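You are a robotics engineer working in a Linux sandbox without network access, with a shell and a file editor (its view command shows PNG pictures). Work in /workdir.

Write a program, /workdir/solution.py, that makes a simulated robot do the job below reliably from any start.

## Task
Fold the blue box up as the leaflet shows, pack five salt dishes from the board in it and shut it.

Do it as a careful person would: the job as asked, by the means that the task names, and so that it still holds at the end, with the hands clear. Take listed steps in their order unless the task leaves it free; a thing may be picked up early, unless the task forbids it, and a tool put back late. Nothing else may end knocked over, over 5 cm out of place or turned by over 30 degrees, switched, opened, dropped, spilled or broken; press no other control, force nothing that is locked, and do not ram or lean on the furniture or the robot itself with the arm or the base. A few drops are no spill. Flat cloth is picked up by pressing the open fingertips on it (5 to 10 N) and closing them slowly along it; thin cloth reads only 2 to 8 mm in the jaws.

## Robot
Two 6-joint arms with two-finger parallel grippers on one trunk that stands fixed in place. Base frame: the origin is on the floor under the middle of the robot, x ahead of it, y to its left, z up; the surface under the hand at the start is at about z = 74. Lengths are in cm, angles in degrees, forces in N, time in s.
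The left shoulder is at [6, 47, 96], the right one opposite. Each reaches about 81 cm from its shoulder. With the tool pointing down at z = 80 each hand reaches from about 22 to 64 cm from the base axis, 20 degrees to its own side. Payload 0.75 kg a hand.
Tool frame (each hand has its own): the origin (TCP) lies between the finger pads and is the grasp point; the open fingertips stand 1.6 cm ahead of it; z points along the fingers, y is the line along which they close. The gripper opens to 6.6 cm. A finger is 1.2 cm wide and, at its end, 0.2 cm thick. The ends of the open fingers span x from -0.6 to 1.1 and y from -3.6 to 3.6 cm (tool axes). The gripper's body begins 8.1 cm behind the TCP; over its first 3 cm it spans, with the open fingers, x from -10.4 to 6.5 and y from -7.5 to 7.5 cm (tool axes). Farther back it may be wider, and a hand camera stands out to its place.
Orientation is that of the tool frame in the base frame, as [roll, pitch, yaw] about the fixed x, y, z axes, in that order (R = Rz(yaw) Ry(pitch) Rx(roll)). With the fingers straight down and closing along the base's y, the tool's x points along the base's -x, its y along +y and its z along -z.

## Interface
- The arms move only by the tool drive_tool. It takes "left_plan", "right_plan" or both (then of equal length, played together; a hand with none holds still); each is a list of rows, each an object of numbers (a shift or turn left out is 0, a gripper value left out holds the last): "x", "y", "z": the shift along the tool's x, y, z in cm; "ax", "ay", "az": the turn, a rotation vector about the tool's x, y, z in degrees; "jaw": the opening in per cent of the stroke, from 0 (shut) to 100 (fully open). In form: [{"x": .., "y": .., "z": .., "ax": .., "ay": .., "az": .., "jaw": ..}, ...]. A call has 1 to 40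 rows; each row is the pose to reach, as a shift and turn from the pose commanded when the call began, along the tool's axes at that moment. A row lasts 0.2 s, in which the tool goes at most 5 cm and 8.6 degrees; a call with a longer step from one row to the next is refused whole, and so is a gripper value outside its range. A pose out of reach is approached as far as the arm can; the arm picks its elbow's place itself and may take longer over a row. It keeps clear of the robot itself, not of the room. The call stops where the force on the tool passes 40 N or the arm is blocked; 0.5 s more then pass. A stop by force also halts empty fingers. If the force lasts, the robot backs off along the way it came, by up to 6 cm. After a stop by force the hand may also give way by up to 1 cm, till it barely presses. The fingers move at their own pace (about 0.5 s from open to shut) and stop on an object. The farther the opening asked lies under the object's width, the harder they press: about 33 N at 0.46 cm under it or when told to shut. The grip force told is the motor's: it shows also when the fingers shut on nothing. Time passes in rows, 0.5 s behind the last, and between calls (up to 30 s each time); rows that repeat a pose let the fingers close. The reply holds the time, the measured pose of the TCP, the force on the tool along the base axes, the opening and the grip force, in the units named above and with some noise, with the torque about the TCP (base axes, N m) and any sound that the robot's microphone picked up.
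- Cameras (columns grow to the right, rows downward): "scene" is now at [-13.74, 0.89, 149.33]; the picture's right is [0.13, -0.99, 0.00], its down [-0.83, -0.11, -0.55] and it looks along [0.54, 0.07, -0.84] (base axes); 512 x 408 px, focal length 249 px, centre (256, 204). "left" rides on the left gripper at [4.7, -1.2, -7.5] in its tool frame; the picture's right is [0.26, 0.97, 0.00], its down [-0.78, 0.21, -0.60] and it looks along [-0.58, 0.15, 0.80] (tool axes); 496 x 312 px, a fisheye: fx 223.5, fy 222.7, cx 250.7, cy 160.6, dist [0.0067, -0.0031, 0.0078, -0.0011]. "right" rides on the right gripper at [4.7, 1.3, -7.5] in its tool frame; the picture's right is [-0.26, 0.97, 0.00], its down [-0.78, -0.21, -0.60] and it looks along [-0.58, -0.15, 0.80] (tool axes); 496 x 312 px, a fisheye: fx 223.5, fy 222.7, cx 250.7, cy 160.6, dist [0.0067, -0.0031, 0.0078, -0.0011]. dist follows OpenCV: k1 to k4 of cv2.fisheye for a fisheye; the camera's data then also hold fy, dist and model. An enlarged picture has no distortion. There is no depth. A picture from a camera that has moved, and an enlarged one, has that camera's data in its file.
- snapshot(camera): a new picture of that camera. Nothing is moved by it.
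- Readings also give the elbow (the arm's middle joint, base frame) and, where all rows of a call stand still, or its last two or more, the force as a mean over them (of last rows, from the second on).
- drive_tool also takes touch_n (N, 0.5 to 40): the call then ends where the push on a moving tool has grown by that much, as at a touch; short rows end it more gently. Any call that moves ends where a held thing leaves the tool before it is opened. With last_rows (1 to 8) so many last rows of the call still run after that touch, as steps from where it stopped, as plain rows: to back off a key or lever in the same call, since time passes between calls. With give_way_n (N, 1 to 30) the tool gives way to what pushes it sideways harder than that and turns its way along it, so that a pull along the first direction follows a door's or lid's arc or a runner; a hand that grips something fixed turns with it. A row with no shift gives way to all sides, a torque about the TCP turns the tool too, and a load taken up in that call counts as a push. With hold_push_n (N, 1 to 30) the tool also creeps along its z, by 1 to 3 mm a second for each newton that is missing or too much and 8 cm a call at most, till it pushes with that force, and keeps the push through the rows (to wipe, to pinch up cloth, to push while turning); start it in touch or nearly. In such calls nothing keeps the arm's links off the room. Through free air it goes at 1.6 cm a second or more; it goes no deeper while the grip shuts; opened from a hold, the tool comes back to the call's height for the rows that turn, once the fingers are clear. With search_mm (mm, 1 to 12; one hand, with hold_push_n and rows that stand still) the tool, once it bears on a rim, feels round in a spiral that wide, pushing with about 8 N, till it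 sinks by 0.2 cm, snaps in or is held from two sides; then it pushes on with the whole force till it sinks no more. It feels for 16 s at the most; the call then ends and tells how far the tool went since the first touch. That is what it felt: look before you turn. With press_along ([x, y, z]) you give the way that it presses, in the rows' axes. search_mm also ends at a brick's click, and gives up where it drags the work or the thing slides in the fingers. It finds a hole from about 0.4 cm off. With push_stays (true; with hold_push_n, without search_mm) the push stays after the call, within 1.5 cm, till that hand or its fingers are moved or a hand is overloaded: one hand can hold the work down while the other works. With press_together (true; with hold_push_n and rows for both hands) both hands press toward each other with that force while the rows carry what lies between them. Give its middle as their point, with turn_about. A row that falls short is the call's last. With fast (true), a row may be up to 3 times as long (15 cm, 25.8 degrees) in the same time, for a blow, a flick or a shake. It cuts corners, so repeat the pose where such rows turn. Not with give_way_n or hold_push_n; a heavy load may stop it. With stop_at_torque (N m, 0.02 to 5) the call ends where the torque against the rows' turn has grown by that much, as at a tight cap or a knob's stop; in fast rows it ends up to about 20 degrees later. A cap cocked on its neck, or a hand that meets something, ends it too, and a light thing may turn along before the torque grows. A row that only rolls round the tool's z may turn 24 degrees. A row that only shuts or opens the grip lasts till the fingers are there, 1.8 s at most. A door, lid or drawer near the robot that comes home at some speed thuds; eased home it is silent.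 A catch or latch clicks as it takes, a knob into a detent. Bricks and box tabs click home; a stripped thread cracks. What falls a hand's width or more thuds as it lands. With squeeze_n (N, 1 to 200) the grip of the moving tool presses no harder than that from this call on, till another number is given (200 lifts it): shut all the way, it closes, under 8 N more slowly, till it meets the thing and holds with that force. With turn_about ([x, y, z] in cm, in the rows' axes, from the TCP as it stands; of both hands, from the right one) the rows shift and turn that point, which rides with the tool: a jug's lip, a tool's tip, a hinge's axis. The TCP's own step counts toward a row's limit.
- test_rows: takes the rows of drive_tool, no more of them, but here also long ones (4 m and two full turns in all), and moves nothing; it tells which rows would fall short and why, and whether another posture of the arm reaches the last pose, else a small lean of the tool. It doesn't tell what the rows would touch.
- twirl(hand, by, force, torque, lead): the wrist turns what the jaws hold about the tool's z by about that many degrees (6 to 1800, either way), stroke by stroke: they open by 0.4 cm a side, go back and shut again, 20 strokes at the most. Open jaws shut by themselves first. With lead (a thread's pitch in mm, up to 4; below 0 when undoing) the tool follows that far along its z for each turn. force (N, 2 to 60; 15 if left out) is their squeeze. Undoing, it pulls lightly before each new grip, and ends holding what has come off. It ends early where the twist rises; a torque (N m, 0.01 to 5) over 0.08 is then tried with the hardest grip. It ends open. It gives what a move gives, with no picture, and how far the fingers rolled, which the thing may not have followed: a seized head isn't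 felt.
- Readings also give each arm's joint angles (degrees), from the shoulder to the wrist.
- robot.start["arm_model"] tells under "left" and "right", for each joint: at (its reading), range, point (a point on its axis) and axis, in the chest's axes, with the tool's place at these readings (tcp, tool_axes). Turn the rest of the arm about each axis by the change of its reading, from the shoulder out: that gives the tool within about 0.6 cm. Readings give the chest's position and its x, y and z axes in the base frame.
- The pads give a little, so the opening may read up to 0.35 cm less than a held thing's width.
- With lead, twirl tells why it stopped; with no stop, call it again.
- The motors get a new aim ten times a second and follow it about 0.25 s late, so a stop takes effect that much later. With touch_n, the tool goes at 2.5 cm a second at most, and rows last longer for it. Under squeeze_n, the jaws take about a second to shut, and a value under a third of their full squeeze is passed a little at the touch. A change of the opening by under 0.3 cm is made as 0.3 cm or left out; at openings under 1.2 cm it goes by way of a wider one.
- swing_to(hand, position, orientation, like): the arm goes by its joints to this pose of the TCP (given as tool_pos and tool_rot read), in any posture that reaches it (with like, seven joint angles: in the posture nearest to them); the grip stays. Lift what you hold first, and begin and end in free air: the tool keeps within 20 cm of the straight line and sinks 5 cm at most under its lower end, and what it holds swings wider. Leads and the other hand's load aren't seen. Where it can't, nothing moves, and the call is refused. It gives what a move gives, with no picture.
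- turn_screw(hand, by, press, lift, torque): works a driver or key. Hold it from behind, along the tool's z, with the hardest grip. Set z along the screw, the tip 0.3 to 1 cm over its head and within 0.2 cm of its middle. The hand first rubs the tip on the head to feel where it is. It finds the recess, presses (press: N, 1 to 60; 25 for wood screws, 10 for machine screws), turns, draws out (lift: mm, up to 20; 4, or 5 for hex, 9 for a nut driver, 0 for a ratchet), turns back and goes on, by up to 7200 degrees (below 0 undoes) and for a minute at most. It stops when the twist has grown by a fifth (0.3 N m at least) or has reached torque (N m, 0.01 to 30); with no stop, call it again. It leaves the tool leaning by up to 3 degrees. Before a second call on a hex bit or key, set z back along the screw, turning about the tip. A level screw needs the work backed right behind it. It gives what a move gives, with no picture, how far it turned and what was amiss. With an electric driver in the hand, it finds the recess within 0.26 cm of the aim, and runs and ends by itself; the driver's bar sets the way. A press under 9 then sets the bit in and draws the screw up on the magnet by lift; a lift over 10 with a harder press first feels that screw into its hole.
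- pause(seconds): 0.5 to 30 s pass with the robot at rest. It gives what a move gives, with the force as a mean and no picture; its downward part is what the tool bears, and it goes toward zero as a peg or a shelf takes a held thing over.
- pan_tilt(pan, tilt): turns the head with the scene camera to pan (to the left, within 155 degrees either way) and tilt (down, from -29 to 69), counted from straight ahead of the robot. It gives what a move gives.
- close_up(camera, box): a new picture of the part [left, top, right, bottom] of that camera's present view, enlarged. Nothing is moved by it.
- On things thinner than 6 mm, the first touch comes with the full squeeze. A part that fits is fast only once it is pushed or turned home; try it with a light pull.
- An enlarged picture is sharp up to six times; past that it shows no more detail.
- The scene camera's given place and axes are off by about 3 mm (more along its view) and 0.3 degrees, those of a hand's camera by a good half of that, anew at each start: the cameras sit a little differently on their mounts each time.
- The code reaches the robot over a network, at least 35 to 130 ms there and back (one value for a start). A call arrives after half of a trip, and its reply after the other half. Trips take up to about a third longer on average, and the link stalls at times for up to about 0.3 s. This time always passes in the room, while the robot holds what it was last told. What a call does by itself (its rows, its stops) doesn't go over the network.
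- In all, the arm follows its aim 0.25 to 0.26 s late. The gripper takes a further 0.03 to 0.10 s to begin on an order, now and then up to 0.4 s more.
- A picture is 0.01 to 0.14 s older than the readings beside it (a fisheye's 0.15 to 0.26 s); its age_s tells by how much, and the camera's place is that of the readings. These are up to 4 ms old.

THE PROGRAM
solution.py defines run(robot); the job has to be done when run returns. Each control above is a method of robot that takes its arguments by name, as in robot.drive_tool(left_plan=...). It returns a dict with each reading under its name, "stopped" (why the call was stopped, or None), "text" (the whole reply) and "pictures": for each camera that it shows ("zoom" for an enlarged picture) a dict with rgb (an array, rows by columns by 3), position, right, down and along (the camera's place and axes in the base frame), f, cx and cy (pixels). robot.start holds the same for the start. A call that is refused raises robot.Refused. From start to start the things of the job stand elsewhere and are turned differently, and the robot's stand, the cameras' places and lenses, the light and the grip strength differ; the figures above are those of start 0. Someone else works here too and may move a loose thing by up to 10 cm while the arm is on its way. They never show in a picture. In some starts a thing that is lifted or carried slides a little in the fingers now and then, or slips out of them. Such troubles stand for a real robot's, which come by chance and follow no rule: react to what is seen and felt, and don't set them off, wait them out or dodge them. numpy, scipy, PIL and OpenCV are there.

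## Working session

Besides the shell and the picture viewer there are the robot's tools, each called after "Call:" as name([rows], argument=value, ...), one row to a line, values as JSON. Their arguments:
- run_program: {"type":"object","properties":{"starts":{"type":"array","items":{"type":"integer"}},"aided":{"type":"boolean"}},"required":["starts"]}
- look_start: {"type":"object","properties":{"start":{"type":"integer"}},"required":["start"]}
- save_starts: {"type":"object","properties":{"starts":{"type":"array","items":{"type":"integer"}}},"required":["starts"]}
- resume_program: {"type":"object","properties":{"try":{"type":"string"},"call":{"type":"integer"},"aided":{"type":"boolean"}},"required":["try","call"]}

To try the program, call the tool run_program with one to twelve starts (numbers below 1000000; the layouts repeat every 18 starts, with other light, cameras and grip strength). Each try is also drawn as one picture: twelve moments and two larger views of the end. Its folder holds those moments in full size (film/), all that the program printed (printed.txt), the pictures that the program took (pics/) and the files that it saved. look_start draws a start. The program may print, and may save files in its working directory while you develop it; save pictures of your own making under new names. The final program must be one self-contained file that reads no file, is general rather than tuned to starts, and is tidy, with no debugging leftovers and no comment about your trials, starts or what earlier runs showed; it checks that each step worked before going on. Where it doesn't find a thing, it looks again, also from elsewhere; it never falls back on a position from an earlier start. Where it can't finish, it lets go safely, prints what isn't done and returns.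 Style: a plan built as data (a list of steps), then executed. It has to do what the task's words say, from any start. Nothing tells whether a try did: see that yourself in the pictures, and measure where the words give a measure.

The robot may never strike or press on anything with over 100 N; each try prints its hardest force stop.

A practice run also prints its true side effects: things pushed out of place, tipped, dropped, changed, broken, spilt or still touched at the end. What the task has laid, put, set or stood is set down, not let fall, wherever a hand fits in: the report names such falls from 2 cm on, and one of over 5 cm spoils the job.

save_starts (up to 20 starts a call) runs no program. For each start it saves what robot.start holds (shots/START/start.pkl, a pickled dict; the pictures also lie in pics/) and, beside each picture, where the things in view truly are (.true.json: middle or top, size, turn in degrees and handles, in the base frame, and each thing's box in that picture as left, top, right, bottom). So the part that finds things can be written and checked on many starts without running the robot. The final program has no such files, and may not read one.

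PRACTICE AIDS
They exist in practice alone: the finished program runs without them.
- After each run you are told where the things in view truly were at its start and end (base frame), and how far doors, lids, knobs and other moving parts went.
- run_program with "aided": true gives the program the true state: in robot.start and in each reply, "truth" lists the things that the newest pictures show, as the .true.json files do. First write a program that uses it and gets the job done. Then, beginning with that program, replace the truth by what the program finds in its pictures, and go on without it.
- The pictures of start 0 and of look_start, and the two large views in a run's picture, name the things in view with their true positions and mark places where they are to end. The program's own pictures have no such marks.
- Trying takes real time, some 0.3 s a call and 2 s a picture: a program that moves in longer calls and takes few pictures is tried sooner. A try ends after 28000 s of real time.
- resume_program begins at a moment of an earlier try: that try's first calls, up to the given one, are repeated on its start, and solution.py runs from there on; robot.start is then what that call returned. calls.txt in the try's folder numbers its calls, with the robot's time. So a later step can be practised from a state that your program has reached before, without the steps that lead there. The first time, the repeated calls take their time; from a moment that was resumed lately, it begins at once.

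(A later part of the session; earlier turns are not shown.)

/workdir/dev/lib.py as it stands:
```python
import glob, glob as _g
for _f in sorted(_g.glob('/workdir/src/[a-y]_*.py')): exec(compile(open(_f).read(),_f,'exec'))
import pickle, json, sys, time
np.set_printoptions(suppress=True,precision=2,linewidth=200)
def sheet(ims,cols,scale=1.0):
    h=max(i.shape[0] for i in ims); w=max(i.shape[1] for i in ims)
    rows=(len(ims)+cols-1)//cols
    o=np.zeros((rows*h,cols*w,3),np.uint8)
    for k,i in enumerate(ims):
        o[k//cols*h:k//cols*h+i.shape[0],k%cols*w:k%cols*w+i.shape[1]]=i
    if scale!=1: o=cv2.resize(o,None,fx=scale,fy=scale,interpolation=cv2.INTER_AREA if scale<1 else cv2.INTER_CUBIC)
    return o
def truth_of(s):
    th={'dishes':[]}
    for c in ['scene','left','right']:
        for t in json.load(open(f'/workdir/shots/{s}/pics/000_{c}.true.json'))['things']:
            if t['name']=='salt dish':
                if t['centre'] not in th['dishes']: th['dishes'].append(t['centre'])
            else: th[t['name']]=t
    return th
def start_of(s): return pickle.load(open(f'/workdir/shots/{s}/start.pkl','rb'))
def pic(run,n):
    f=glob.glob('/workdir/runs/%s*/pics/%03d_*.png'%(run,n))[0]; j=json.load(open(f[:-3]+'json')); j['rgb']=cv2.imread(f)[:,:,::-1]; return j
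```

```bash
cd /workdir && cat src/f_survey.py src/h_pack.py; cat dev/h2.py dev/x1.py dev/full.py
```

```text
# ---------------------------------------------------------------- finding the things

# Postures from which a hand camera looks at the flat blank: place from its middle, heading, lean and bank.
VIEWPOINTS = {
    "right": [((0, 0, 14), 0, 0, 0), ((2, -6, 11), 60, 25, 0), ((2, -8, 9), 100, 30, 0), ((3, 0, 9), 130, 0, 0),
              ((0, 5, 9), -50, 0, 0), ((0, 0, 9), 20, 0, -25), ((2, -10, 9), 20, 10, 30)],
    "left": [((0, 16, 14), -60, 20, 0), ((0, 12, 10), -100, 25, 15), ((0, 12, 10), -20, 20, -25),
             ((0, 14, 10), -130, 10, 25), ((0, 8, 9), -65, 35, 0)],
}


# Where the box is best for some steps (x, y, yaw), how readily each is given up, and the room needed around it.
Place = namedtuple("Place", "pose leeway margin")
BOARD_LIMIT = 2.0       # the folding needs the table up to this y


class Surveyor(Bench):
    """Finds the things, and a free place for the box."""

    def scene_shot(self):
        view = self.zoom(self.box.points()[0])
        given = view.pose @ inverse(nudge(self.scene_error))
        return None, given, view, locate_camera(self.box, view, (16, 10, 6, 4, 3))

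    def hand_shots(self, side):
        """Pictures of the blank from those viewpoints that the arm has room for, drawn toward its shoulder."""
        arm, middle = self.arms[side], self.box.pose[:3, 3]
        homeward = unit((arm.shoulder - middle) * (1, 1, 0))
        for place, *posture in VIEWPOINTS[side]:
            ways = [Way(frame(hand(*posture), middle + place + back * homeward), STROKE) for back in range(0, 19, 3)]
            way = next((way for way in ways if self.room(side, [way]) >= ROOMY), None)
            if way:
                self.travel(side, way)
                view = self.hand_view(side)
                match = locate_camera(self.box, view)
                if match:
                    yield side, arm.joints, view, match
        self.park(side)

    def find_blank_and_calibrate(self):
        """Find the flat blank, and from pictures of it the errors of the cameras' places and the joints' readings."""
        self.park_both()
        for _ in range(4):
            self.box = find_blank(self.overview(), self.table)
            if self.box is None:
                self.scene = self.scene_view(self.robot.pan_tilt(pan=-10, tilt=54)["pictures"]["scene"])
                continue
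            first = self.scene_shot()
            shots = [shot for side in SIDES for shot in self.hand_shots(side)]
            last = self.scene_shot()
            seen = [[shot[0] for shot in shots].count(side) for side in SIDES]
            if not first[3] or not last[3] or min(seen) < 3:
                continue
            corners = self.box.points()[0][::20]
            if np.abs(last[2].project(corners) - last[2].project(corners, first[2].pose)).max() > 3:
                continue
            self.box, misfits = calibrate(self.box, self.arms, self.scene_error, shots + [last])
            self.table = self.box.pose[2, 3]
            self.note("calibrated", seen, misfits, self.box.pose[:3, 3], self.scene_error)
            if np.median(misfits) < 3:
                self.overview()
                return
        raise Trouble("the flat blank was not found")

    def survey(self):
        """Find the leaflet, the dishes, their board and whatever else lies about."""
        self.leaflet = find_leaflet(self.zoom(block(40, 80, -52, 28, self.table, self.table, 50), 0), self.box)
        self.clutter = find_clutter(self.overview(), self.table)
        for y in (14, 34, -6):
            view = self.zoom(block(24, 68, y - 22, y + 22, self.table, self.table, 50), 0)
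            self.loose = find_dishes(view, self.table + BOARD_SIZE[2])
            if len(self.loose) >= DISH_COUNT:
                self.board = find_board(view, self.table, np.median(self.loose, 0))
                return self.take_stock()
        raise Trouble("the dishes were not found")

    # -------------------------------------------- moving the board

    def board_travel(self, toward, wished):
        """The shift, across the board's edge that faces most that way, which comes nearest to a wished length
        and keeps the board off the other things."""
        normal = max((s * self.board[:3, k] for s in (1, -1) for k in (0, 1)), key=lambda n: n @ toward)
        others = cKDTree(np.r_[self.clutter, apply(self.leaflet, LEAFLET_POINTS)[::20], self.box.points()[0]][:, :2])
        lengths = np.arange(0, min(wished / max(normal @ toward, 0.7), 9.0), 0.25)
        rooms = [others.query(apply(shifted(self.board, length * normal), BOARD_POINTS)[:, :2])[0].min() for length in lengths]
        free = np.cumprod([room >= min(2.0, rooms[0]) for room in rooms]).sum()
        return normal * (lengths[int(free) - 1] if free else 0.0)

    def board_aside(self):
        """The shift that takes the board out of the way of the folding."""
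        return self.board_travel(Y_AXIS, BOARD_LIMIT - apply(self.board, BOARD_POINTS)[:, 1].min())

    def board_back(self):
        """The shift that takes the board back to where it lay."""
        return self.board_travel(-unit(self.pushed), np.linalg.norm(self.pushed))

    def push_board(self, side, purpose):
        """Slide the board, with the sides of two fingertips against its edge."""
        self.park_both()
        shift, before = getattr(self, purpose)(), self.board
        along, across = unit(shift), np.cross(Z_AXIS, unit(shift))
        half = np.abs(along @ before[:3, :2]) @ BOARD_SIZE[:2] / 2
        self.take_stock(board=False)

        def pushing(share, turn, aside, lean):
            R = hand(np.degrees(np.arctan2(along[1], along[0])) + turn, lean * cosd(turn))

            def way(length):
                point = before[:3, 3] + (length - half - 0.55) * along + aside * across
                return Way(frame(R, (*point[:2], self.table + 0.5 + 0.5 * sind(lean))), STROKE, box=self.box)

            end = share * np.linalg.norm(shift)
            return Stroke([self.above(way(-1.2)), way(-1.2)], [way(0.0), way(end / 2), way(end)],
                          [way(end - 1.5), self.above(way(end - 1.5))], ("floor", "left side", "left front ear", "left back ear", "left wing"))

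        stroke = pushing(*self.choose(side, pushing, product((1, 0.75, 0.5), (0, 180), (0, 1.5, -1.5), (15, 25, 35, 42)), enough=0.5))
        self.take_stock()
        self.travel(side, stroke.enter[0])
        self.go(side, stroke.enter, speed=6, settle=1)
        self.go(side, stroke.work, speed=2.5, mode=LOADED)
        self.go(side, stroke.leave, speed=6)
        self.park(side)
        view = self.zoom(apply(shifted(before, shift), BOARD_POINTS), 8)
        self.board = find_board(view, self.table, before[:3, 3] + 0.8 * shift)
        self.pushed = self.pushed + self.board[:3, 3] - before[:3, 3]
        self.count_dishes()

    # -------------------------------------------- moving the box

    def way_to(self, place, turning):
        """Poses that take the box past the other things to the free place nearest to a wished one."""
        rim = apply(inverse(self.box.pose), self.box.points()[0])[::2]
        board = cKDTree(np.concatenate([apply(self.board, BOARD_POINTS)] + [dish + DISH_POINTS for dish in self.loose])[:, :2])

        def room(pose):
            points = apply(pose, rim)
            x, y, z = apply(inverse(self.leaflet), points).T
            return min(board.query(points[:, :2])[0].min() - place.margin,
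                       np.maximum(LEAFLET_SLOPE * z - x, np.abs(y) - LEAFLET_WIDTH / 2).min() - 0.7,
                       points[rim[:, 2] > 3, 0].min(initial=np.inf) - PLATE_EDGE - 0.5)

        start, least = self.box.pose, min(room(self.box.pose), 0.0) - 0.3
        turns = range(-20, 21, 4) if turning else [rotvec(start[:3, :3])[2] - place.pose[2]]
        offsets = np.array(list(product(np.arange(-6, 6.1, 0.5), np.arange(-16, 5.1, 0.5), turns)))
        for x, y, yaw in offsets[np.argsort(((offsets / place.leeway) ** 2).sum(1))] + place.pose:
            goal = frame(rot_z(yaw), (x, y, self.table))
            if room(goal) < 0:
                continue
            for detour in (0, 2, 4, 7, 10):
                poses = [shifted(blend(start, goal, t), -detour * min(1, 4 * t, 4 - 4 * t) * Y_AXIS)
                         for t in np.linspace(0, 1, 13)]
                if all(room(pose) > least for pose in poses[1:]):
                    return poses
        return [start]


# ---------------------------------------------------------------- the dishes

SLOTS = [(2.7, 8.0), (2.7, 0.0), (2.7, -8.0), (-1.4, 4.0), (-1.4, -4.0)]
SPARE_SLOTS = list(product((2.9, 0.8, -1.6), np.arange(-9.0, 9.1, 1.5)))
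CARRY_HEIGHT = WALL + 0.95


class Packer(Folder):
    """Moves the dishes from the board into the box."""

    def dish_way(self, dish, heading, lean, gap):
        R = hand(heading, lean)
        return Way(frame(R, dish + 1.7 * Z_AXIS + 0.8 * R[:, 2]), gap, box=self.box)

    def lifted(self, way, dish):
        return way._replace(pose=shifted(way.pose, (self.table + CARRY_HEIGHT - dish[2]) * Z_AXIS))

    def taking(self, dish, heading, lean):
        around, held = self.dish_way(dish, heading, lean, STROKE), self.dish_way(dish, heading, lean, 2 * DISH_RADIUS)
        over = self.above(around._replace(pose=around.pose @ frame(p=(0, 0, -4))), 8.5)
        return Stroke([over, self.above(around, 5), around], [held, self.lifted(held, dish)], [], ("floor",))

    def setting(self, start, target, heading, lean):
        held, free = self.dish_way(target, heading, lean, 2 * DISH_RADIUS), self.dish_way(target, heading, lean, 5.1)
        over = self.lifted(held, target)
        return Stroke([over._replace(pose=blend(start.pose, over.pose, t)) for t in np.linspace(0, 1, 9)[1:]], [held],
                      [free, self.above(free, 8.5)], ("floor",))

    def transfer_for(self, side, dish, target):
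        """Lean and headings with which a hand can take a dish to a place, upright all the way; None if there are none."""
        self.take_stock(without=dish)

        def headings(point, turns):
            way = point - self.arms[side].shoulder
            return [(np.degrees(np.arctan2(way[1], way[0])) + turn,) for turn in turns]

        for lean in (0, 14, 26, 34, 41):
            def take(heading):
                return self.taking(dish, heading, lean)

            def put(heading):
                return self.setting(take(first).work[-1], target, heading, lean)

            try:
                first, = self.choose(side, take, headings(dish, (0, 25, -25, 50, -50)), enough=0.6, least=0.4)
                last, = self.choose(side, put, headings(target, (0, -20, 20, -40, 40, -65, 65)), enough=0.6, least=0.4)
                return lean, first, last
            except Cramped:
                pass

    def transfer(self, side, dish, target, lean, first, last):
        """Move a dish to a place, given as a function since the box may shift meanwhile."""
        arm = self.arms[side]
        self.park(OTHER[side])
        self.take_stock()
        self.approach(side, self.taking(dish, first, lean).enter[0])
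        seen = [each for each in self.dishes_in(self.hand_view(side)) if np.linalg.norm(each - dish) < 1.5]
        if not seen:
            raise Moved("a dish is not where it was seen")
        take = self.taking(seen[0], first, lean)
        put = self.setting(take.work[-1], target(), last, lean)

        def gripped(ways):
            return [way._replace(gap=3.2) for way in ways]

        self.go(side, take.enter, speed=6, settle=1)
        self.go(side, gripped(take.work[:1]), mode=PRESSING, dwell=3)
        for ways in (take.work[1:], put.enter, put.work):
            if not 3.4 < arm.gap < 4.6:
                raise Blocked("a dish is not held")
            self.go(side, gripped(ways), speed=8 if ways is put.enter else 4, settle=1)
            self.check(side)
        self.go(side, put.leave[:1], mode=PRESSING, dwell=2)
        self.go(side, put.leave[1:], speed=8)
        self.park(side)

    def relay_spots(self):
        """Free places on the board or the table that lie well for both arms, the best first."""
        taken, spots = cKDTree(np.r_[self.box.points()[0], self.loose][:, :2]), []
        for x, y in sorted(product(range(24, 46, 2), range(-4, 20, 2)), key=lambda p: np.hypot(p[0] - 30, 1.5 * p[1] - 3)):
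            beyond = (np.abs(apply(inverse(self.board), (x, y, 0))[:2]) - BOARD_SIZE[:2] / 2).max()
            if taken.query((x, y))[0] > 6 and not -2.6 < beyond < 4:
                spots.append(vec(x, y, self.board[2, 3] if beyond < 0 else self.table))
        return spots

    def pack_dish(self):
        """Take one dish into the box; where neither hand reaches both, the left one first brings it nearer."""
        self.park_both()
        self.count_dishes()
        dishes = sorted(self.loose, key=lambda dish: np.linalg.norm(dish - self.arms["right"].shoulder))
        slots = [vec(*slot, CARD) for slot in SLOTS + SPARE_SLOTS
                 if all(np.linalg.norm(dish[:2] - slot) > 5.0 for dish in self.packed)]
        for slot in slots[:3]:
            for side, dish in product(SIDES, dishes):
                how = self.transfer_for(side, dish, self.box.at(*slot))
                if how:
                    return self.transfer(side, dish, lambda: self.box.at(*slot), *how)
            for spot in self.relay_spots()[:6]:
                if self.transfer_for("right", spot, self.box.at(*slot)):
                    for dish in dishes:
                        how = self.transfer_for("left", dish, spot)
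                        if how:
                            return self.transfer("left", dish, lambda: spot, *how)
        raise Cramped("no hand reaches both a dish and a free place in the box")
exec(open('/workdir/dev/lib.py').read())
import builtins,os,traceback
_log=open('log.txt','w')
_det=open('detail.txt','w')
def detail(*a): builtins.print(*a,file=_det,flush=True)
def print(*a,**k): builtins.print(*a,file=_log,flush=True); detail(*a)
def things(r):
    T=r.get('truth') or []; return T['things'] if isinstance(T,dict) else T
class Counted:
    def __init__(s,robot,n=0): s.r=robot;s.n=n;s.start=robot.start;s.Refused=robot.Refused;s.T={};s.pics=[];s.dishes=[]
    def __getattr__(s,k):
        f=getattr(s.r,k)
        def call(**kw):
            s.n+=1; r=s.last=f(**kw)
            if k in('snapshot','close_up'):
                s.T.update({t['name']:t for t in things(r)}); s.dishes=[t for t in things(r) if t['name']=='salt dish']
            extra=[l.replace('heard: ','')[:60] for l in r['text'].split('\n') if k in('drive_tool','pause') and not l.startswith(("time_s","left_","right_","chest","head","left joints","right joints","stops so far","stopped in"))]
            if extra or r['stopped']: print('  NOTE',s.n,re.sub(r'stopped in row (\d+) \((\w)\w+ hand\): the (\w+).*',r'r\1 \2 \3',r['stopped'] or '')[:40],*extra)
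            return r
        return call
TN={'front wall':'front','wall top':'top','inner wall':'inner','back wall':'back','left lid wing':'left wing','right lid wing':'right wing','lid flap':'tuck'}
def short(n): return ''.join(w[0] for w in n.split()) if ' ' in n else n
def where(g,b=None): b=b or g.box; return '(%.1f %.1f %.0f)'%(*b.pose[:2,3],rotvec(b.pose[:3,:3])[2])
def true_angles(T): return {TN.get(n[9:],n[9:]):t['now'] for n,t in T.items() if 'now' in t and n.startswith('blue box')}
def true_pose(T,table):
    P=[];Q=[]
    for n,t in T.items():
        loc={'':(0,0),'left side':(0,HALF_Y),'right side':(0,-HALF_Y),'front':(-HALF_X,0),'back':(HALF_X,0)}.get(TN.get(n[9:],n[9:])) if n.startswith('blue box') else None
        if loc is not None: P.append(loc); Q.append((t.get('pivot') or t['centre'])[:2])
    if len(P)<2: return None
    P=np.array(P,float);Q=np.array(Q);a=P-P.mean(0);b=Q-Q.mean(0)
    R=rot_z(np.degrees(np.arctan2((a[:,0]*b[:,1]-a[:,1]*b[:,0]).sum(),(a*b).sum()))); p=Q.mean(0)-R[:2,:2]@P.mean(0)
    return frame(R,(*p,table))
def pack_view(v): return dict(rgb=v.rgb,f=v.focal[0],fy=v.focal[1],cx=v.centre[0],cy=v.centre[1],model='fisheye' if v.dist is not None else None,dist=v.dist),v.pose
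_k=[0]
class Dev(Job):
    cheat=False; verbose=False; record=True; held=False; mag=3.5; focus=(2,0,2); stepname=''
    def note(s,*w):
        if 1:
            (print if s.verbose or w[0] not in SIDES+('calibrated','landed') or w[0] in SIDES and w[2][0]<0.35 else detail)('  ',*[('%.1f %s'%(x[0],[v if isinstance(v,str) else np.round(v,1).tolist() if not (isinstance(v,tuple) and isinstance(v[0],str)) else v for v in x[1]]) if isinstance(x,tuple) else x) for x in w])
    def save(s,name=None):
        d={k:v for k,v in s.__dict__.items() if k not in ('robot','scene','cheat','verbose','held','record','focus','mag') and not callable(v)}
        d['scene_packed']=(dict(pack_view(s.scene)[0],rgb=np.zeros(s.scene.rgb.shape[:2]+(0,))),s.scene.pose)
        pickle.dump((d,s.robot.n),open((name or 'c%d'%s.robot.n)+'.pkl','wb'))
    def changes(s,A):
        t=' '.join('%s=%.0f'%(short(n),A[n]) for n in CREASES if n in A and abs(A[n]-s.shown.get(n,0))>2.5)
        s.shown.update({n:A[n] for n in A if abs(A[n]-s.shown.get(n,0))>2.5}); return t
    def peek(s,tag='',side=None,cam=None):
        s.robot.T={}; v=s.zoom(s.box.at(*s.focus)[None],57/s.mag/1.0*0.9)
        if cam: v=s.hand_view(cam)
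        _k[0]+=1; im=v.rgb[:,:,::-1].copy(); cv2.putText(im,'[%d] %s'%(s.robot.n,tag),(5,20),0,0.6,(0,0,255),2); cv2.imwrite('p%03d.png'%_k[0],im)
        shown,s.shown=s.shown,getattr(s,'dshown',{}); txt='  [%d] p%d %s %s'%(s.robot.n,_k[0],tag,s.changes(true_angles(s.robot.T))); s.dshown,s.shown=s.shown,shown
        if s.robot.T.get('blue box',{}).get('tilt',0)>2: txt+=' TILT %d'%s.robot.T['blue box']['tilt']
        if side: a=s.arms[side]; txt+=' tip %s F %s gap %.2f'%(apply(inverse(s.box.pose),a.tip()[:3,3]),a.force.round(),a.gap)
        (detail if tag=='held' else print)(txt)
    def check(s,side):
        if s.held: s.peek('held',side=side)
    def track_box(s,views,expect,far):
        T=s.robot.T; prior=s.box; A=true_angles(T); pose=true_pose(T,s.table); mine=None
        if pose is not None:
            if not hasattr(s,'fudge'): s.fudge=s.box.pose[:2,3]-pose[:2,3]
            pose[:2,3]+=s.fudge
        s.known={**getattr(s,'known',prior.angles),**(expect or {}),**A}; true=Box(prior.pose if pose is None else pose,s.known); npiv=sum('blue box'+n in T for n in ('',' left side',' right side',' front wall',' back wall'))
        if s.record:
            pickle.dump(dict(views=[pack_view(v) for v in views],prior=(prior.pose,prior.angles),expect=expect,true=(true.pose,true.angles),known=list(A),T=T,step=s.stepname,
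                hands=[(a.tip(),a.gap,a.limbs(a.joints+a.offset)) for a in s.arms.values()],things=(s.board,s.leaflet,s.loose,s.packed)),open('d%04d.pkl'%s.robot.n,'wb'))
        err=''; ok=0
        if s.cheat: s.box=true
        else:
            t0=time.process_time(); ok=super().track_box(views,expect,far); s.cpu=getattr(s,'cpu',0)+time.process_time()-t0
            if T:
                d,a=apart(s.box.pose,true.pose)
                err=' '.join((['pose %.2f %.1f'%(d,a)] if npiv>2 and (d>0.5 or a>1.5) else [])+['%s %.0f/%.0f'%(short(n),s.box.angles[n],A[n]) for n in A if abs(s.box.angles[n]-A[n])>6 and (n in expect or abs(s.box.angles[n]-A[n])>10)])
                key=re.sub(r'[-\d./ ]','',err); err=' ERR '+err if err and key!=getattr(s,'errkey','') else ''; s.errkey=key
        show=true if npiv>2 else s.box
        d,a=apart(prior.pose,show.pose); txt=(where(s,show)+' ' if d>0.5 or a>2.5 else '')+s.changes(A if T else s.box.angles)+err
        if T.get('blue box',{}).get('tilt',0)>2: txt+=' TILT %d'%T['blue box']['tilt']
        if ok>10: txt+=' MISFIT %d'%ok
        if txt: print('  [%d]'%s.robot.n,txt)
        return ok
    def look(s,expect=None):
        s.robot.T={}; super().look(expect)
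    def carry_out(s,step):
        s.stepname=step.name
        if not s.meets(step.need): s.save('s%02d'%PLAN.index(step)); print('%d.%s c%d'%(PLAN.index(step),step.action[0],s.robot.n))
        super().carry_out(step)
    def count_dishes(s):
        super().count_dishes(); true=np.array([t['centre'][:2] for t in s.robot.dishes]).reshape(-1,2)
        mine=np.array([d[:2] for d in s.loose]+[s.box.at(*d)[:2] for d in s.packed]).reshape(-1,2)
        err=cdist(mine,true-0+getattr(s,'fudge',0)).min(1).round(1) if len(true) and len(mine) else ''
        txt='   dishes %d+%d %s'%(len(s.loose),len(s.packed),'err %.1f'%max(err) if len(err) and max(err)>0.6 else '')
        if txt[:20]!=getattr(s,'dtxt',''): print(txt)
        s.dtxt=txt[:20]
    def push_board(s,*a):
        w=getattr(s,a[1])(); super().push_board(*a); t=s.robot.T.get('board',{}); print('   wished',w[:2].round(1),'board',s.board[:2,3].round(1),rotvec(s.board[:3,:3])[2].round(),'true',t.get('centre','')[:2],t.get('yaw'))
    def survey(s):
        super().survey(); print('   box',where(s),'board',s.board[:2,3],rotvec(s.board[:3,:3])[2].round(),'leaflet',s.leaflet[:2,3],rotvec(s.leaflet[:3,:3])[2].round(),len(s.loose))
def load(robot,path,cls=None):
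    g=(cls or Dev).__new__(cls or Dev)
    o,n=pickle.load(open(_g.glob('/workdir/runs/%s*/%s.pkl'%tuple(path.split('/')))[0],'rb'))
    p,pose=o.pop('scene_packed'); g.scene=View(dict(p,rgb=np.zeros(p['rgb'].shape[:2]+(3,),np.uint8)),pose)
    g.__dict__.update(o); g.robot=Counted(robot,n); g.shown=dict(g.box.angles)
    return g
def fresh(robot,cls=None):
    c=Counted(robot); g=(cls or Dev)(c); g.shown={}; return g
def job(g):
    try: g.work_through(PLAN)
    except Exception: print(traceback.format_exc()[-900:])
    print('cpu %.0f of %.0f'%(getattr(g,'cpu',0),time.process_time()))
import sys; sys.path.insert(0,'/workdir/dev')
from h2 import *
exec(open('/workdir/dev/x1.py').read())
def run(robot):
    g=fresh(robot); g.held=True
    job(g)
```

```bash
cd /workdir && for s in 0 13 4; do echo == $s; awk '/^23\./{f=1} f' runs/094_start$s/detail.txt | head -30; done; cat dev/sheet.py; cat dev/fake.py
```

```text
== 0
23.shut_lid c593
   right lowering 1.5 [0, 0]
   left guiding 1.4 [15, 0, -90, 45]
  [595]  ERR top 72/89
  [605] p45 held back=91 lid=56 lbe=90 tip [ 3.43 -0.42  5.15] F [-4. -7. -6.] gap 6.60
  [607] p46 held lid=62 tip [ 3.4  -0.06  4.77] F [-3. -4. -8.] gap 6.58
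  [609] back=91 lid=62 lbe=90
  [615] p47 held lid=58 tuck=101 tip [-4.56  0.15  5.58] F [ 11.  -9. -11.] gap 0.00
  [617] p48 held tuck=96 tip [3.26 0.18 5.14] F [-12. -12.  20.] gap 6.60
  [619] p49 held lid=61 tuck=92 tip [3.21 0.42 5.15] F [-13. -16.  26.] gap 6.60
  [622] p50 held lid=76 tuck=54 tip [3.5  0.41 3.81] F [-11. -10.  13.] gap 6.60
  [624] p51 held tuck=51 tip [3.46 0.45 3.58] F [-13. -14.  19.] gap 6.60
  [626] p52 held lid=79 tip [3.39 0.55 3.5 ] F [-4. -7. 20.] gap 6.60
  [634] (36.3 -12.3 -89) back=53 lid=47 tuck=54 ERR tuck -5/54 top 73/89 lid 66/47 back 38/53
   right lowering 1.5 [0, 0]
   left guiding 1.5 [15, 0, -90, 45]
  [636]  ERR tuck -8/54 top 75/89 lid 66/47
  [639]  ERR top 75/89 inner 100/90 lid 64/47 tuck -9/54 back 40/52
  [645] p53 held lid=58 tuck=54 tip [ 3.36 -0.65  4.94] F [-3. -5. -9.] gap 6.58
  [647] p54 held lid=64 tip [ 3.21 -0.35  4.75] F [-3. -4. -6.] gap 6.58
  [649] back=90 lid=63 ERR top 75/89 tuck -9/54
  [655] p55 held back=86 tuck=99 tip [-4.54  0.25  5.68] F [ 14. -13. -13.] gap 0.00
  [657] p56 held tuck=91 tip [3.29 0.06 5.22] F [-16. -16.  23.] gap 6.60
  [659] p57 held back=83 lid=68 tuck=85 tip [3.28 0.37 5.15] F [-16. -18.  27.] gap 6.60
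  [662] p58 held back=90 lid=78 tuck=54 tip [3.42 0.24 3.71] F [-11. -11.  12.] gap 6.60
  [664] p59 held  tip [3.28 0.29 3.47] F [-14. -14.  18.] gap 6.60
  [666] p60 held  tip [3.23 0.34 3.44] F [ 2. -3. 20.] gap 6.60
  [674] (37.4 -12.8 -89) lid=49 ERR tuck -5/54 top 74/89 lid 62/49
   right lowering 1.5 [0, 0]
   left guiding 1.5 [15, 0, -90, 45]
== 13
23.shut_lid c584
   right lowering 1.2 [0, 0]
   left guiding 1.5 [15, 0, -90, 45]
  [586]  ERR top 100/88 front 99/89
  [590] (35.0 -11.9 -91)  ERR top 100/88
  [596] p54 held back=90 lid=53 lbe=90 tip [ 3.2  -0.51  5.38] F [-0. -1. -8.] gap 6.60
  [598] p55 held lid=61 tip [ 3.07 -0.25  4.85] F [-9. -7.  8.] gap 6.60
  [600] (35.0 -11.4 -91) back=91 lid=61 lbe=90 ERR front 99/89 top 100/88
  [606] p56 held tuck=110 tip [-4.63  0.14  5.54] F [-1.  8. -8.] gap 0.00
  [608] p57 held tuck=112 tip [3.3  0.16 4.9 ] F [-11. -12.  18.] gap 6.60
  [610] p58 held lid=64 tuck=120 tip [3.18 0.26 4.77] F [-12. -12.  19.] gap 6.60
  [613] p59 held lid=73 tuck=73 tip [3.71 0.64 4.  ] F [-11. -20.  21.] gap 6.57
  [620] (35.8 -12.3 -94) lid=44 ERR tuck 58/69 top 101/87
   right lowering 1.5 [0, 0]
   left guiding 1.5 [15, 0, -90, 45]
  [622] back=56 ERR tuck 56/69 top 102/87 front 99/89
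  [626] back=51 lid=41 ERR top 101/87 front 99/89
  [632] p60 held lid=54 tuck=69 tip [ 3.28 -0.57  5.2 ] F [ -1.  -2. -10.] gap 6.60
  [634] p61 held lid=64 tip [ 3.2  -0.37  4.62] F [-8. -6.  8.] gap 6.60
  [636] back=90 lid=64 ERR top 99/87
  [642] p62 held tuck=110 tip [-4.8   0.19  5.49] F [ 14. -14. -13.] gap 0.00
  [644] p63 held lid=71 tip [ 3.49 -0.04  4.23] F [-8. -6.  6.] gap 6.60
  [646] p64 held back=86 lid=79 tuck=107 tip [3.67 0.14 3.78] F [-11. -13.  11.] gap 6.57
  [649] p65 held lid=82 tuck=94 tip [3.54 0.25 3.33] F [-11. -12.  12.] gap 6.60
  [651] p66 held back=90 lid=86 tip [3.52 0.26 2.81] F [ -8. -10.  10.] gap 6.60
  [653] p67 held lid=89 tuck=91 tip [3.55 0.23 2.57] F [-5. -7. 11.] gap 6.60
  [661] (36.5 -13.3 -96) back=86 lid=88 tuck=89 ERR top 99/87 lid 95/88
The box is folded, packed and shut.
cpu 70 of 100
== 4
23.shut_lid c661
   right lowering 1.0 [-15, 0]
   left guiding 1.5 [5, 0, -90, 45]
  [673] p68 held back=91 lid=59 tip [ 3.55 -1.04  4.89] F [-2. -4. -8.] gap 6.59
  [675] p69 held lid=64 tip [ 3.42 -0.61  4.63] F [-11.  -8.   9.] gap 6.59
  [677] back=91 lid=65
  [683] p70 held tuck=113 tip [-4.54 -0.06  5.57] F [-11.  19.   8.] gap 0.00
  [685] p71 held back=87 lid=74 tuck=106 tip [ 3.95 -0.34  4.21] F [-13. -10.  10.] gap 6.59
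  [687] p72 held lid=81 tuck=101 tip [ 4.08 -0.16  3.8 ] F [-12. -13.  12.] gap 6.57
  [690] p73 held lid=86 tuck=91 tip [ 3.86 -0.11  3.24] F [-12. -11.  10.] gap 6.59
  [692] p74 held lid=92 tuck=88 tip [ 3.86 -0.11  2.69] F [-10.  -9.  10.] gap 6.59
  [694] p75 held lid=95 tuck=84 tip [ 3.85 -0.12  2.31] F [-10.  -9.   9.] gap 6.59
  [702] (36.1 -12.7 -87) back=87 lid=95 tuck=84 ERR rw 115/91
24.push_board c702
   left pushing 1.5 [1, 0, 0, 15]
   dishes 0+0 
   wished [-0.  -4.8] board [54.5  4.5] 90.0 true  None
The box is folded, packed and shut.
cpu 77 of 109
exec(open('/workdir/dev/lib.py').read())
import glob
run=sorted(glob.glob('/workdir/runs/*'))[-1] if len(sys.argv)<2 or sys.argv[1]=='-' else '/workdir/runs/'+sys.argv[1]
f=sorted(glob.glob(run+'/p[0-9]*.png'))
if len(sys.argv)>2: f=[run+'/p%03d.png'%int(i) for i in sys.argv[2].split(',')]
if not f: cv2.imwrite('/workdir/v/a.png',np.zeros((8,8,3),np.uint8))
if f: cv2.imwrite('/workdir/v/a.png',sheet([cv2.imread(x) for x in f],4 if len(f)>6 else 3,0.75 if len(f)>6 else 0.9))
print(run)
"""runs steps against a perfect robot with no physics, to try the planning"""
import sys,os; sys.path.insert(0,'/workdir/dev'); os.chdir('/tmp')
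import h2
from h2 import *
h2._log=sys.stdout
from builtins import print
class Fake(Dev):
    calls=rows=looks=0; quiet=True
    def drive(s,side,track,mode):
        a=s.arms[side]; path,gaps,forces=zip(*track); aims=a.aims(path,forces); rows,_=plan_rows(a,aims,gaps); assert len(rows)<=40,len(rows)
        a.command,a.opening,a.push,a.joints,a.gap=a.tool(aims[-1]),gaps[-1],forces[-1],path[-1],(4.0 if gaps[-1]==3.2 else max(0.2,gaps[-1])); s.calls+=1; s.rows+=len(rows); s.heard+='click'; return len(track)
    def wait(s,t): pass
    def peek(s,*a,**k): pass
    def save(s,*a): pass
    def look(s,expect=None):
        s.looks+=1
        if expect:
            s.box=s.box.folded(expect); n=[n for n in s.notes if n[1]=='ear']
            if n: s.box=s.box.folded({list(expect)[0]:settled(n[-1][2][1][0])-2})
    def note(s,*w):
        s.notes.append(w)
        if not s.quiet: Dev.note(s,*w)
    def count_dishes(s): s.take_stock()
    def carry_out(s,step): Job.carry_out(s,step)
    verbose=True
    def hand_view(s,side): pass
    def zoom(s,*a): pass
    def push_board(s,side,purpose):
        B=s.board; sh=getattr(s,purpose)()
        def fb(v,t,a):
            d=sh*[n for n in s.notes if n[1]=='pushing'][-1][2][1][0]; s.loose=[x+d for x in s.loose]; s.notes.append(('MOVE','board',round(np.linalg.norm(d)))); return shifted(B,d)
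        h2.find_board=fb; Job.push_board(s,side,purpose)
    def dishes_in(s,v): return s.loose
    def transfer(s,side,dish,target,*how):
        super().transfer(side,dish,target,*how); s.loose=[d for d in s.loose if d is not dish]; t=target(); s.notes.append(('MOVE',side,how[0]))
        if t[1]>-5: s.loose.append(t)
        else: s.packed.append(apply(inverse(s.box.pose),t))
class NoRobot: start=None; Refused=None
def fake(path):
    g=load(NoRobot,path,Fake); g.notes=[]; g.quiet=False; return g
LAY=pickle.load(open('/workdir/dev/layouts.pkl','rb'))
def layout(s):
    class R: start=start_of(s)
    g=Fake(R); g.notes=[]; t=truth_of(s); b=t['blue box']
    g.box=Box(frame(rot_z(b['yaw']+90),(*b['centre'][:2],74.0))); g.board,g.leaflet=LAY[s]; g.board=shifted(g.board,(0.5,0,0))
    g.clutter=pickle.load(open('/workdir/dev/clutter.pkl','rb'))[s]; g.loose=[vec(*d[:2],75.2) for d in t['dishes']]; g.take_stock(); g.park_both(); return g
exec(open('/workdir/dev/why.py').read())
def state(k):
    A={}
    for st in PLAN[:k]: A.update(st.expect)
    return A
def at(s,k,x,y,yaw):
    g=layout(s); g.box=Box(frame(rot_z(yaw),(x,y,74))).folded(state(k)); return g
def grab(g,fn,*a):
    out=[]
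    def choose(side,make,vs,*k,**kw): out.append(make); raise Spy
    g.choose=choose
    try: fn(*a)
    except Spy: pass
    del g.choose; return out[0]
```

```bash
cd /workdir && python3 dev/sheet.py 094_start0 46,47,48,49,50,52
```

```text
/workdir/runs/094_start0
```

View /workdir/v/a.png

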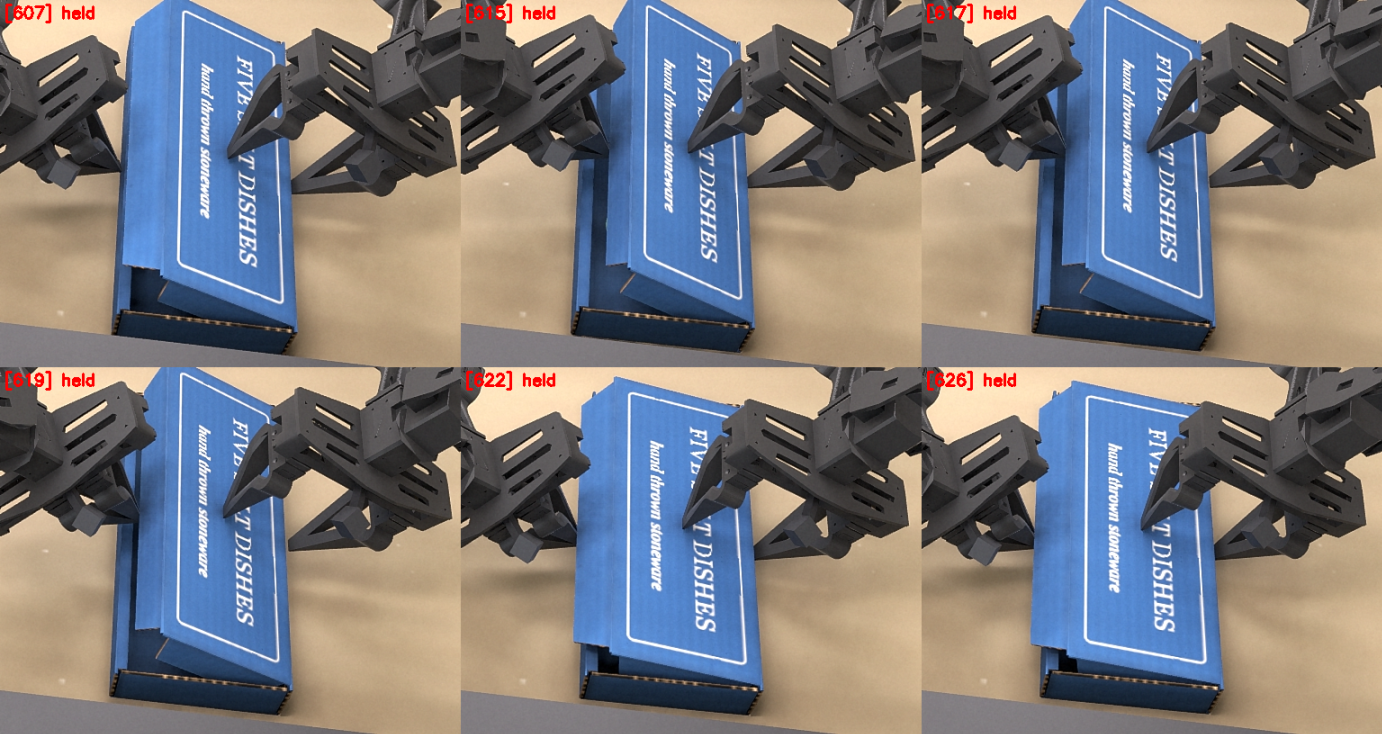

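```bash
cd /workdir && cat src/d_vision.py | sed -n 150,300p; cat dev/ed.py dev/ev.py dev/data.py
```

```text
def misfit(box, view, match, pose=None):
    panel, points, target, normal = match
    world = place(box.stack(), panel, points)
    return ((view.project(world, pose) - target) * normal).sum(1)


def locate_camera(box, view, reaches=(30, 20, 12, 7, 4, 3)):
    """Correct the view's frame so that the box's outline fits. Returns the matched edge points."""
    for reach in reaches:
        match = match_outline(box, view, reach)
        if len(match[0]) < 30:
            return None
        fit = least_squares(lambda x: np.r_[misfit(box, view, match, view.pose @ nudge(x)), 0.2 * x],
                            np.zeros(6), loss="soft_l1", f_scale=0.3 + reach / 10, max_nfev=15)
        view.pose = view.pose @ nudge(fit.x)
    good = np.abs(misfit(box, view, match)) < 0.8
    return tuple(m[good] for m in match) if good.sum() >= 60 and good.mean() > 0.7 else None


CELL, MAP_CORNER = 0.5, vec(0, -75)
MAP = np.stack(np.meshgrid(np.arange(0, 95, CELL), np.arange(-75, 55, CELL), indexing="ij"), -1)


def top_view(view, layer, z):
    """A layer of a picture laid out on the map of the level z, zero where the picture ends."""
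    pixels = view.project(np.dstack([MAP, np.full(MAP.shape[:2], z)]))
    return (view.sample(layer.astype(np.float32), pixels) * view.holds(pixels)).astype(np.float32)


def match_shape(evidence, inside, yaws, rim, allowed=1.0):
    """Where a shape covers the most evidence and the band around it the least: the mean evidence, and its frame."""
    u, v = np.meshgrid(*[np.arange(-30, 30, CELL)] * 2, indexing="ij")
    padded, best = np.pad(evidence, len(u) // 2), (-np.inf, None)
    for yaw in yaws:
        shape = inside(cosd(yaw) * u + sind(yaw) * v, cosd(yaw) * v - sind(yaw) * u).astype(np.float32)
        band = cv2.dilate(shape, np.ones((2 * rim + 1,) * 2)) - shape
        template = shape / shape.sum() - band / max(band.sum(), 1)
        score = cv2.matchTemplate(padded, template, cv2.TM_CCORR)[:-1, :-1] * allowed
        cell = np.unravel_index(score.argmax(), score.shape)
        if score[cell] > best[0]:
            best = score[cell], frame(rot_z(yaw), (*MAP[cell], 0))
    return best


def find_blank(view, table):
    """The flat blank, roughly."""
    def blank(x, y):
        return np.any([on_panel(name, np.c_[x.ravel(), y.ravel()]) for name in PANELS], 0).reshape(x.shape)

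    score, pose = match_shape(top_view(view, view.card * 1.0 - view.ground, table + CARD), blank, range(-90, 90, 2), 3)
    return Box(shifted(pose, table * Z_AXIS)) if score > 0.7 else None


DISH_COUNT, DISH_RADIUS, DISH_HEIGHT = 5, 2.05, 2.4
BOARD_SIZE, LEAFLET_WIDTH, LEAFLET_SLOPE = vec(16, 25, 1.2), 42.0, 0.25
DISH_POINTS = np.array([(DISH_RADIUS * cosd(a), DISH_RADIUS * sind(a), z) for a in range(0, 360, 20) for z in (1.2, DISH_HEIGHT)])
BOARD_POINTS = block(-BOARD_SIZE[0] / 2, BOARD_SIZE[0] / 2, -BOARD_SIZE[1] / 2, BOARD_SIZE[1] / 2, 0, 0, 0.9)
LEAFLET_POINTS = np.array([(LEAFLET_SLOPE * z, y * LEAFLET_WIDTH, z) for y in np.linspace(-0.5, 0.5, 30) for z in range(0, 40, 2)])
LEAFLET_OUTLINE = np.array([(LEAFLET_SLOPE * z, y * LEAFLET_WIDTH, z) for y, z in np.concatenate(
    [np.linspace(a, b, 8) for a, b in zip(*[np.roll([(-0.5, 0), (0.5, 0), (0.5, 30), (-0.5, 30)], k, 0) for k in (1, 0)])])])


def disc(radius):
    return cv2.getStructuringElement(cv2.MORPH_ELLIPSE, (2 * radius + 1,) * 2)


def find_dishes(view, level):
    """The middles of the dishes' undersides, taking all to stand on this level: the widest discs in the green,
    to which its pale highlights are counted."""
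    red, green, blue = np.moveaxis(np.log(view.colour + 4), 2, 0)
    pale, cell = (green - red > -0.02) & (blue - green < 0.07) & (green > 3.6), 0.125
    deep = pale & (green - red > 0.06) & (2 * green - red - blue > 0.17)
    grid = np.stack(np.meshgrid(np.arange(10, 80, cell), np.arange(-50, 55, cell), indexing="ij"), -1)
    pixels = view.project(np.dstack([grid, np.full(grid.shape[:2], level + 0.72 * DISH_HEIGHT)]))
    pale, deep = [np.uint8((view.sample(np.float32(mask), pixels) > 0.5) & view.holds(pixels, 0)) for mask in (pale, deep)]
    green = cv2.morphologyEx(pale & cv2.dilate(deep, disc(12)), cv2.MORPH_CLOSE, disc(3))
    green = binary_fill_holes(green)
    depth = cv2.GaussianBlur(cv2.distanceTransform(green.astype(np.uint8), cv2.DIST_L2, 5), (0, 0), 3) * cell
    dishes = []
    while depth.max() > 0.55 * DISH_RADIUS:
        near = np.linalg.norm(grid - grid[np.unravel_index(depth.argmax(), depth.shape)], axis=2)
        top = (near < 1.0) * np.clip(depth - 0.8 * depth.max(), 0, None)
        if deep[near < DISH_RADIUS].mean() > 0.2:
            dishes.append(vec(*np.tensordot(top, grid) / top.sum(), level))
        depth[near < 1.6 * DISH_RADIUS] = 0
    return dishes


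def find_clutter(view, table):
    """Points of what lies about and is far redder than the table."""
    red = top_view(view, (view.hue < -0.36) & (view.colour[..., 0] > 120), table) > 0.5
    cells = MAP[cv2.morphologyEx(np.uint8(red), cv2.MORPH_OPEN, disc(2)) > 0][::3]
    return np.c_[cells, np.full(len(cells), table + 3.0)]


def find_board(view, table, around):
    """The frame of the board's top: the oblong near a point across whose outline the picture gets lighter."""
    light = cv2.GaussianBlur(np.log(view.colour[..., 1] + 10), (0, 0), 1.0)
    slope = np.array(np.gradient(top_view(view, light, table + BOARD_SIZE[2] / 2)))
    slope /= np.hypot(*slope) + 0.08
    outflow = np.gradient(slope[0], axis=0) + np.gradient(slope[1], axis=1)
    _, pose = match_shape(outflow, lambda x, y: (abs(x) < BOARD_SIZE[0] / 2 + 0.1) & (abs(y) < BOARD_SIZE[1] / 2 + 0.3),
                          np.arange(0, 180, 1.5), 0, np.linalg.norm(MAP - around[:2], axis=2) < 9)
    return shifted(pose, (table + BOARD_SIZE[2]) * Z_AXIS)


def find_leaflet(view, box):
    """The frame of the leaflet's lower edge: where the table's colour ends and a white and blue sheet begins."""
    table = box.pose[2, 3]
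    hue, light = top_view(view, view.hue, table), top_view(view, view.colour.min(2), table)
    points = np.c_[MAP.reshape(-1, 2), np.full(hue.size, table)]
    blank = cKDTree(box.points()[0]).query(points)[0].reshape(hue.shape) < 1.2
    sheet = np.clip((hue + 0.11) / 0.04, -1, 1)
    sheet[blank | ((sheet > 0) & (hue < 0.13) & (light < 150))] = 0
    _, pose = match_shape(sheet, lambda x, y: (x > 0) & (x < 4) & (abs(y) < LEAFLET_WIDTH / 2), range(-40, 40, 2), 5,
                          (MAP[..., 0] > 45) & (MAP[..., 0] < 80) & (np.abs(MAP[..., 1] + 10) < 28))
    return shifted(pose, table * Z_AXIS)


def calibrate(box, arms, scene_error, shots):
    """Fit the blank's place, the arms' joint offsets and the cameras' mounts to pictures of the flat blank.
    A shot is (side or None for the scene camera, readings or the given camera frame, view, match)."""
    def unpack(x):
        for k, side in enumerate(SIDES):
            arms[side].offset, arms[side].mount = x[10 + 12 * k:16 + 12 * k], x[16 + 12 * k:22 + 12 * k]
        return Box(box.pose @ frame(rot_z(x[3]), x[:3])), x[4:10]

    weights = []
    for _, _, view, match in shots:
        slope = np.array([misfit(box, view, match, view.pose @ nudge(d)) - misfit(box, view, match)
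                          for d in 0.01 * np.eye(6)]) / 0.01
        spread = np.linalg.inv(slope @ slope.T + 1e-3 * np.eye(6)) * 0.7 ** 2
        weights.append(np.linalg.inv(np.linalg.cholesky(spread + np.diag([0.03] * 3 + [0.08] * 3) ** 2)))
    prior = np.r_[50, 50, 0.15, 50, 0.3, 0.3, 0.5, [0.3] * 3, np.tile([1.5, 1, 1.5, 4, 4, 4] + [0.18] * 6, 2)]

    def errors(x):
        moved, error = unpack(x)
        out = []
        for (side, given, view, _), weight in zip(shots, weights):
            eye = given @ nudge(error) if side is None else arms[side].eye(given)
            step = inverse(inverse(box.pose) @ view.pose) @ inverse(moved.pose) @ eye
            out.append(weight @ np.r_[step[:3, 3], rotvec(step[:3, :3])])
        return np.r_[np.concatenate(out), x / prior]

    fit = least_squares(errors, np.zeros(34), loss="soft_l1", f_scale=2.0, x_scale=np.minimum(prior, 1))
    moved, scene_error[:] = unpack(fit.x)
    return moved, np.sqrt((fit.fun[:6 * len(shots)].reshape(-1, 6) ** 2).mean(1))


def sub(f,a,b,n=1):
    p=('/workdir/src/'+f.replace('.py','')+'.py') if '/' not in f else f; s=open(p).read(); assert s.count(a)>=1,('missing',a[:60]); assert n==0 or s.count(a)==1,('many',a[:60]); open(p,'w').write(s.replace(a,b))
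def between(f,a,b,new):
    p=('/workdir/src/'+f.replace('.py','')+'.py') if '/' not in f else f; s=open(p).read(); i=s.index(a); j=s.index(b,i+1) if b else len(s); open(p,'w').write(s[:i]+new+s[j:])
exec(open('/workdir/dev/data.py').read())
opt=dict(a.split('=') for a in sys.argv[1:] if '=' in a); runs=[a for a in sys.argv[1:] if '=' not in a]
for k,v in opt.items():
    if k.isupper(): globals()[k]=eval(v)
def evid(d,nv=9): return [Evidence(v,d['prior'].pose[:3,3],apply(d['things'][1],LEAFLET_OUTLINE)) for v in d['views'][:nv]]
def one(f):
    d=item(f); t=time.process_time(); prior=d['prior']; ex=d['expect'] or {}
    if opt.get('only') and not ex: return
    rng=np.random.default_rng(int(d['id'][4:]))
    if 'jump' in opt: prior=Box(prior.pose@frame(rot_z(rng.normal()*5),(*(unit(rng.normal(size=2))*float(opt['jump'])),0)),prior.angles)
    if 'noise' in opt: prior=prior.folded({n:a+rng.normal()*float(opt['noise']) for n,a in prior.angles.items() if abs(a)>3}); ex={n:a+rng.normal()*4*float(opt['noise']) for n,a in ex.items()}
    if 'fail' in opt:
        st=[x for x in PLAN if x.name==d['step']][0]
        if ex or all(abs(prior.angles[n]-a)<8 for n,a in st.expect.items()): return
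        ex=st.expect
    E=evid(d,int(opt.get('nv',9 if ex else 1))); b=follow_box(prior,E,ex); mf=E[0].misfit(b)
    if mf>14: print('far',d['id'],round(mf)); b=follow_box(b,E,ex,True)
    if apart(b.pose,prior.pose)[0]>2.5: b=follow_box(b,E,ex)
    pass; T=d['true']; e=inverse(T.pose)@b.pose
    return d['id'],np.r_[e[:2,3],rotvec(e[:3,:3])[2]]*(d['npiv']>2),{n:(b.angles[n],T.angles[n]) for n in d['known']},time.process_time()-t,list(ex),mf
if __name__=='__main__':
    import multiprocessing as mp
    F=[f for r in runs for f in (items(r) if '/' not in r else [r])]
    with mp.Pool(2) as p: R=[r for r in p.map(one,F,1) if r]
    P=np.array([r[1] for r in R]); print(len(R),'pose mean',P.mean(0),'sd',P.std(0),'max',np.abs(P).max(0),'cpu %.2f'%np.mean([r[3] for r in R]),'misfit',np.percentile([r[5] for r in R],[50,90,100]).round())
    print(' '.join('%s %.1f'%(short(n),np.sqrt(np.mean([(r[2][n][0]-r[2][n][1])**2 for r in R if n in r[2]] or [0]))) for n in CREASES))
    lim=float(opt.get('lim',4)); out=[]
    for i,p,A,_,ex,_ in R:
        t=['%s%s %.0f/%.0f'%(short(n),'*'*(n in ex),*v) for n,v in A.items() if abs(v[0]-v[1])>lim]+(['pose %s'%p] if np.abs(p*(1,1,0.22)).max()>0.06*lim else [])
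        if t: out.append(i+' '+' '.join(t))
    print(len(out),'; '.join(out)[:3000])
exec(open('/workdir/dev/lib.py').read())
import os
def short(n): return ''.join(w[0] for w in n.split()) if ' ' in n else n
def items(*runs): return [f for r in runs for f in sorted(glob.glob('/workdir/runs/%s*/d[0-9]*.pkl'%r))]
def item(f):
    if not os.path.exists(f): f=glob.glob('/workdir/runs/%s*/d%04d.pkl'%(f.split('/')[0],int(f.split('/')[1])))[0]
    d=pickle.load(open(f,'rb')); d['views']=[View(*v) for v in d['views']]; d['prior']=Box(*d['prior']); d['true']=Box(*d['true']); d['id']=f.split('/')[-2][:3]+'/'+str(int(f[-8:-4]))
    if d['id'][:3]=='086': d['things']=(None,pickle.load(open('/workdir/dev/layouts.pkl','rb'))[8][1])
    d['npiv']=sum('blue box'+n in d['T'] for n in ('',' left side',' right side',' front wall',' back wall'))
    return d
def draw(v,boxes,scale=1,text=''):
    im=cv2.resize(np.ascontiguousarray(v.rgb[:,:,::-1]),None,fx=scale,fy=scale,interpolation=cv2.INTER_CUBIC)
    for b,c in zip(boxes,[(0,0,255),(0,255,0)]):
        for u in visible_edges(b,v)[2]: cv2.circle(im,tuple((u*scale).astype(int)),1,c,-1) if scale>1 else im.__setitem__((int(u[1]),int(u[0])),c)
    cv2.putText(im,text,(5,15),0,0.5,(0,0,255),1); return im
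```

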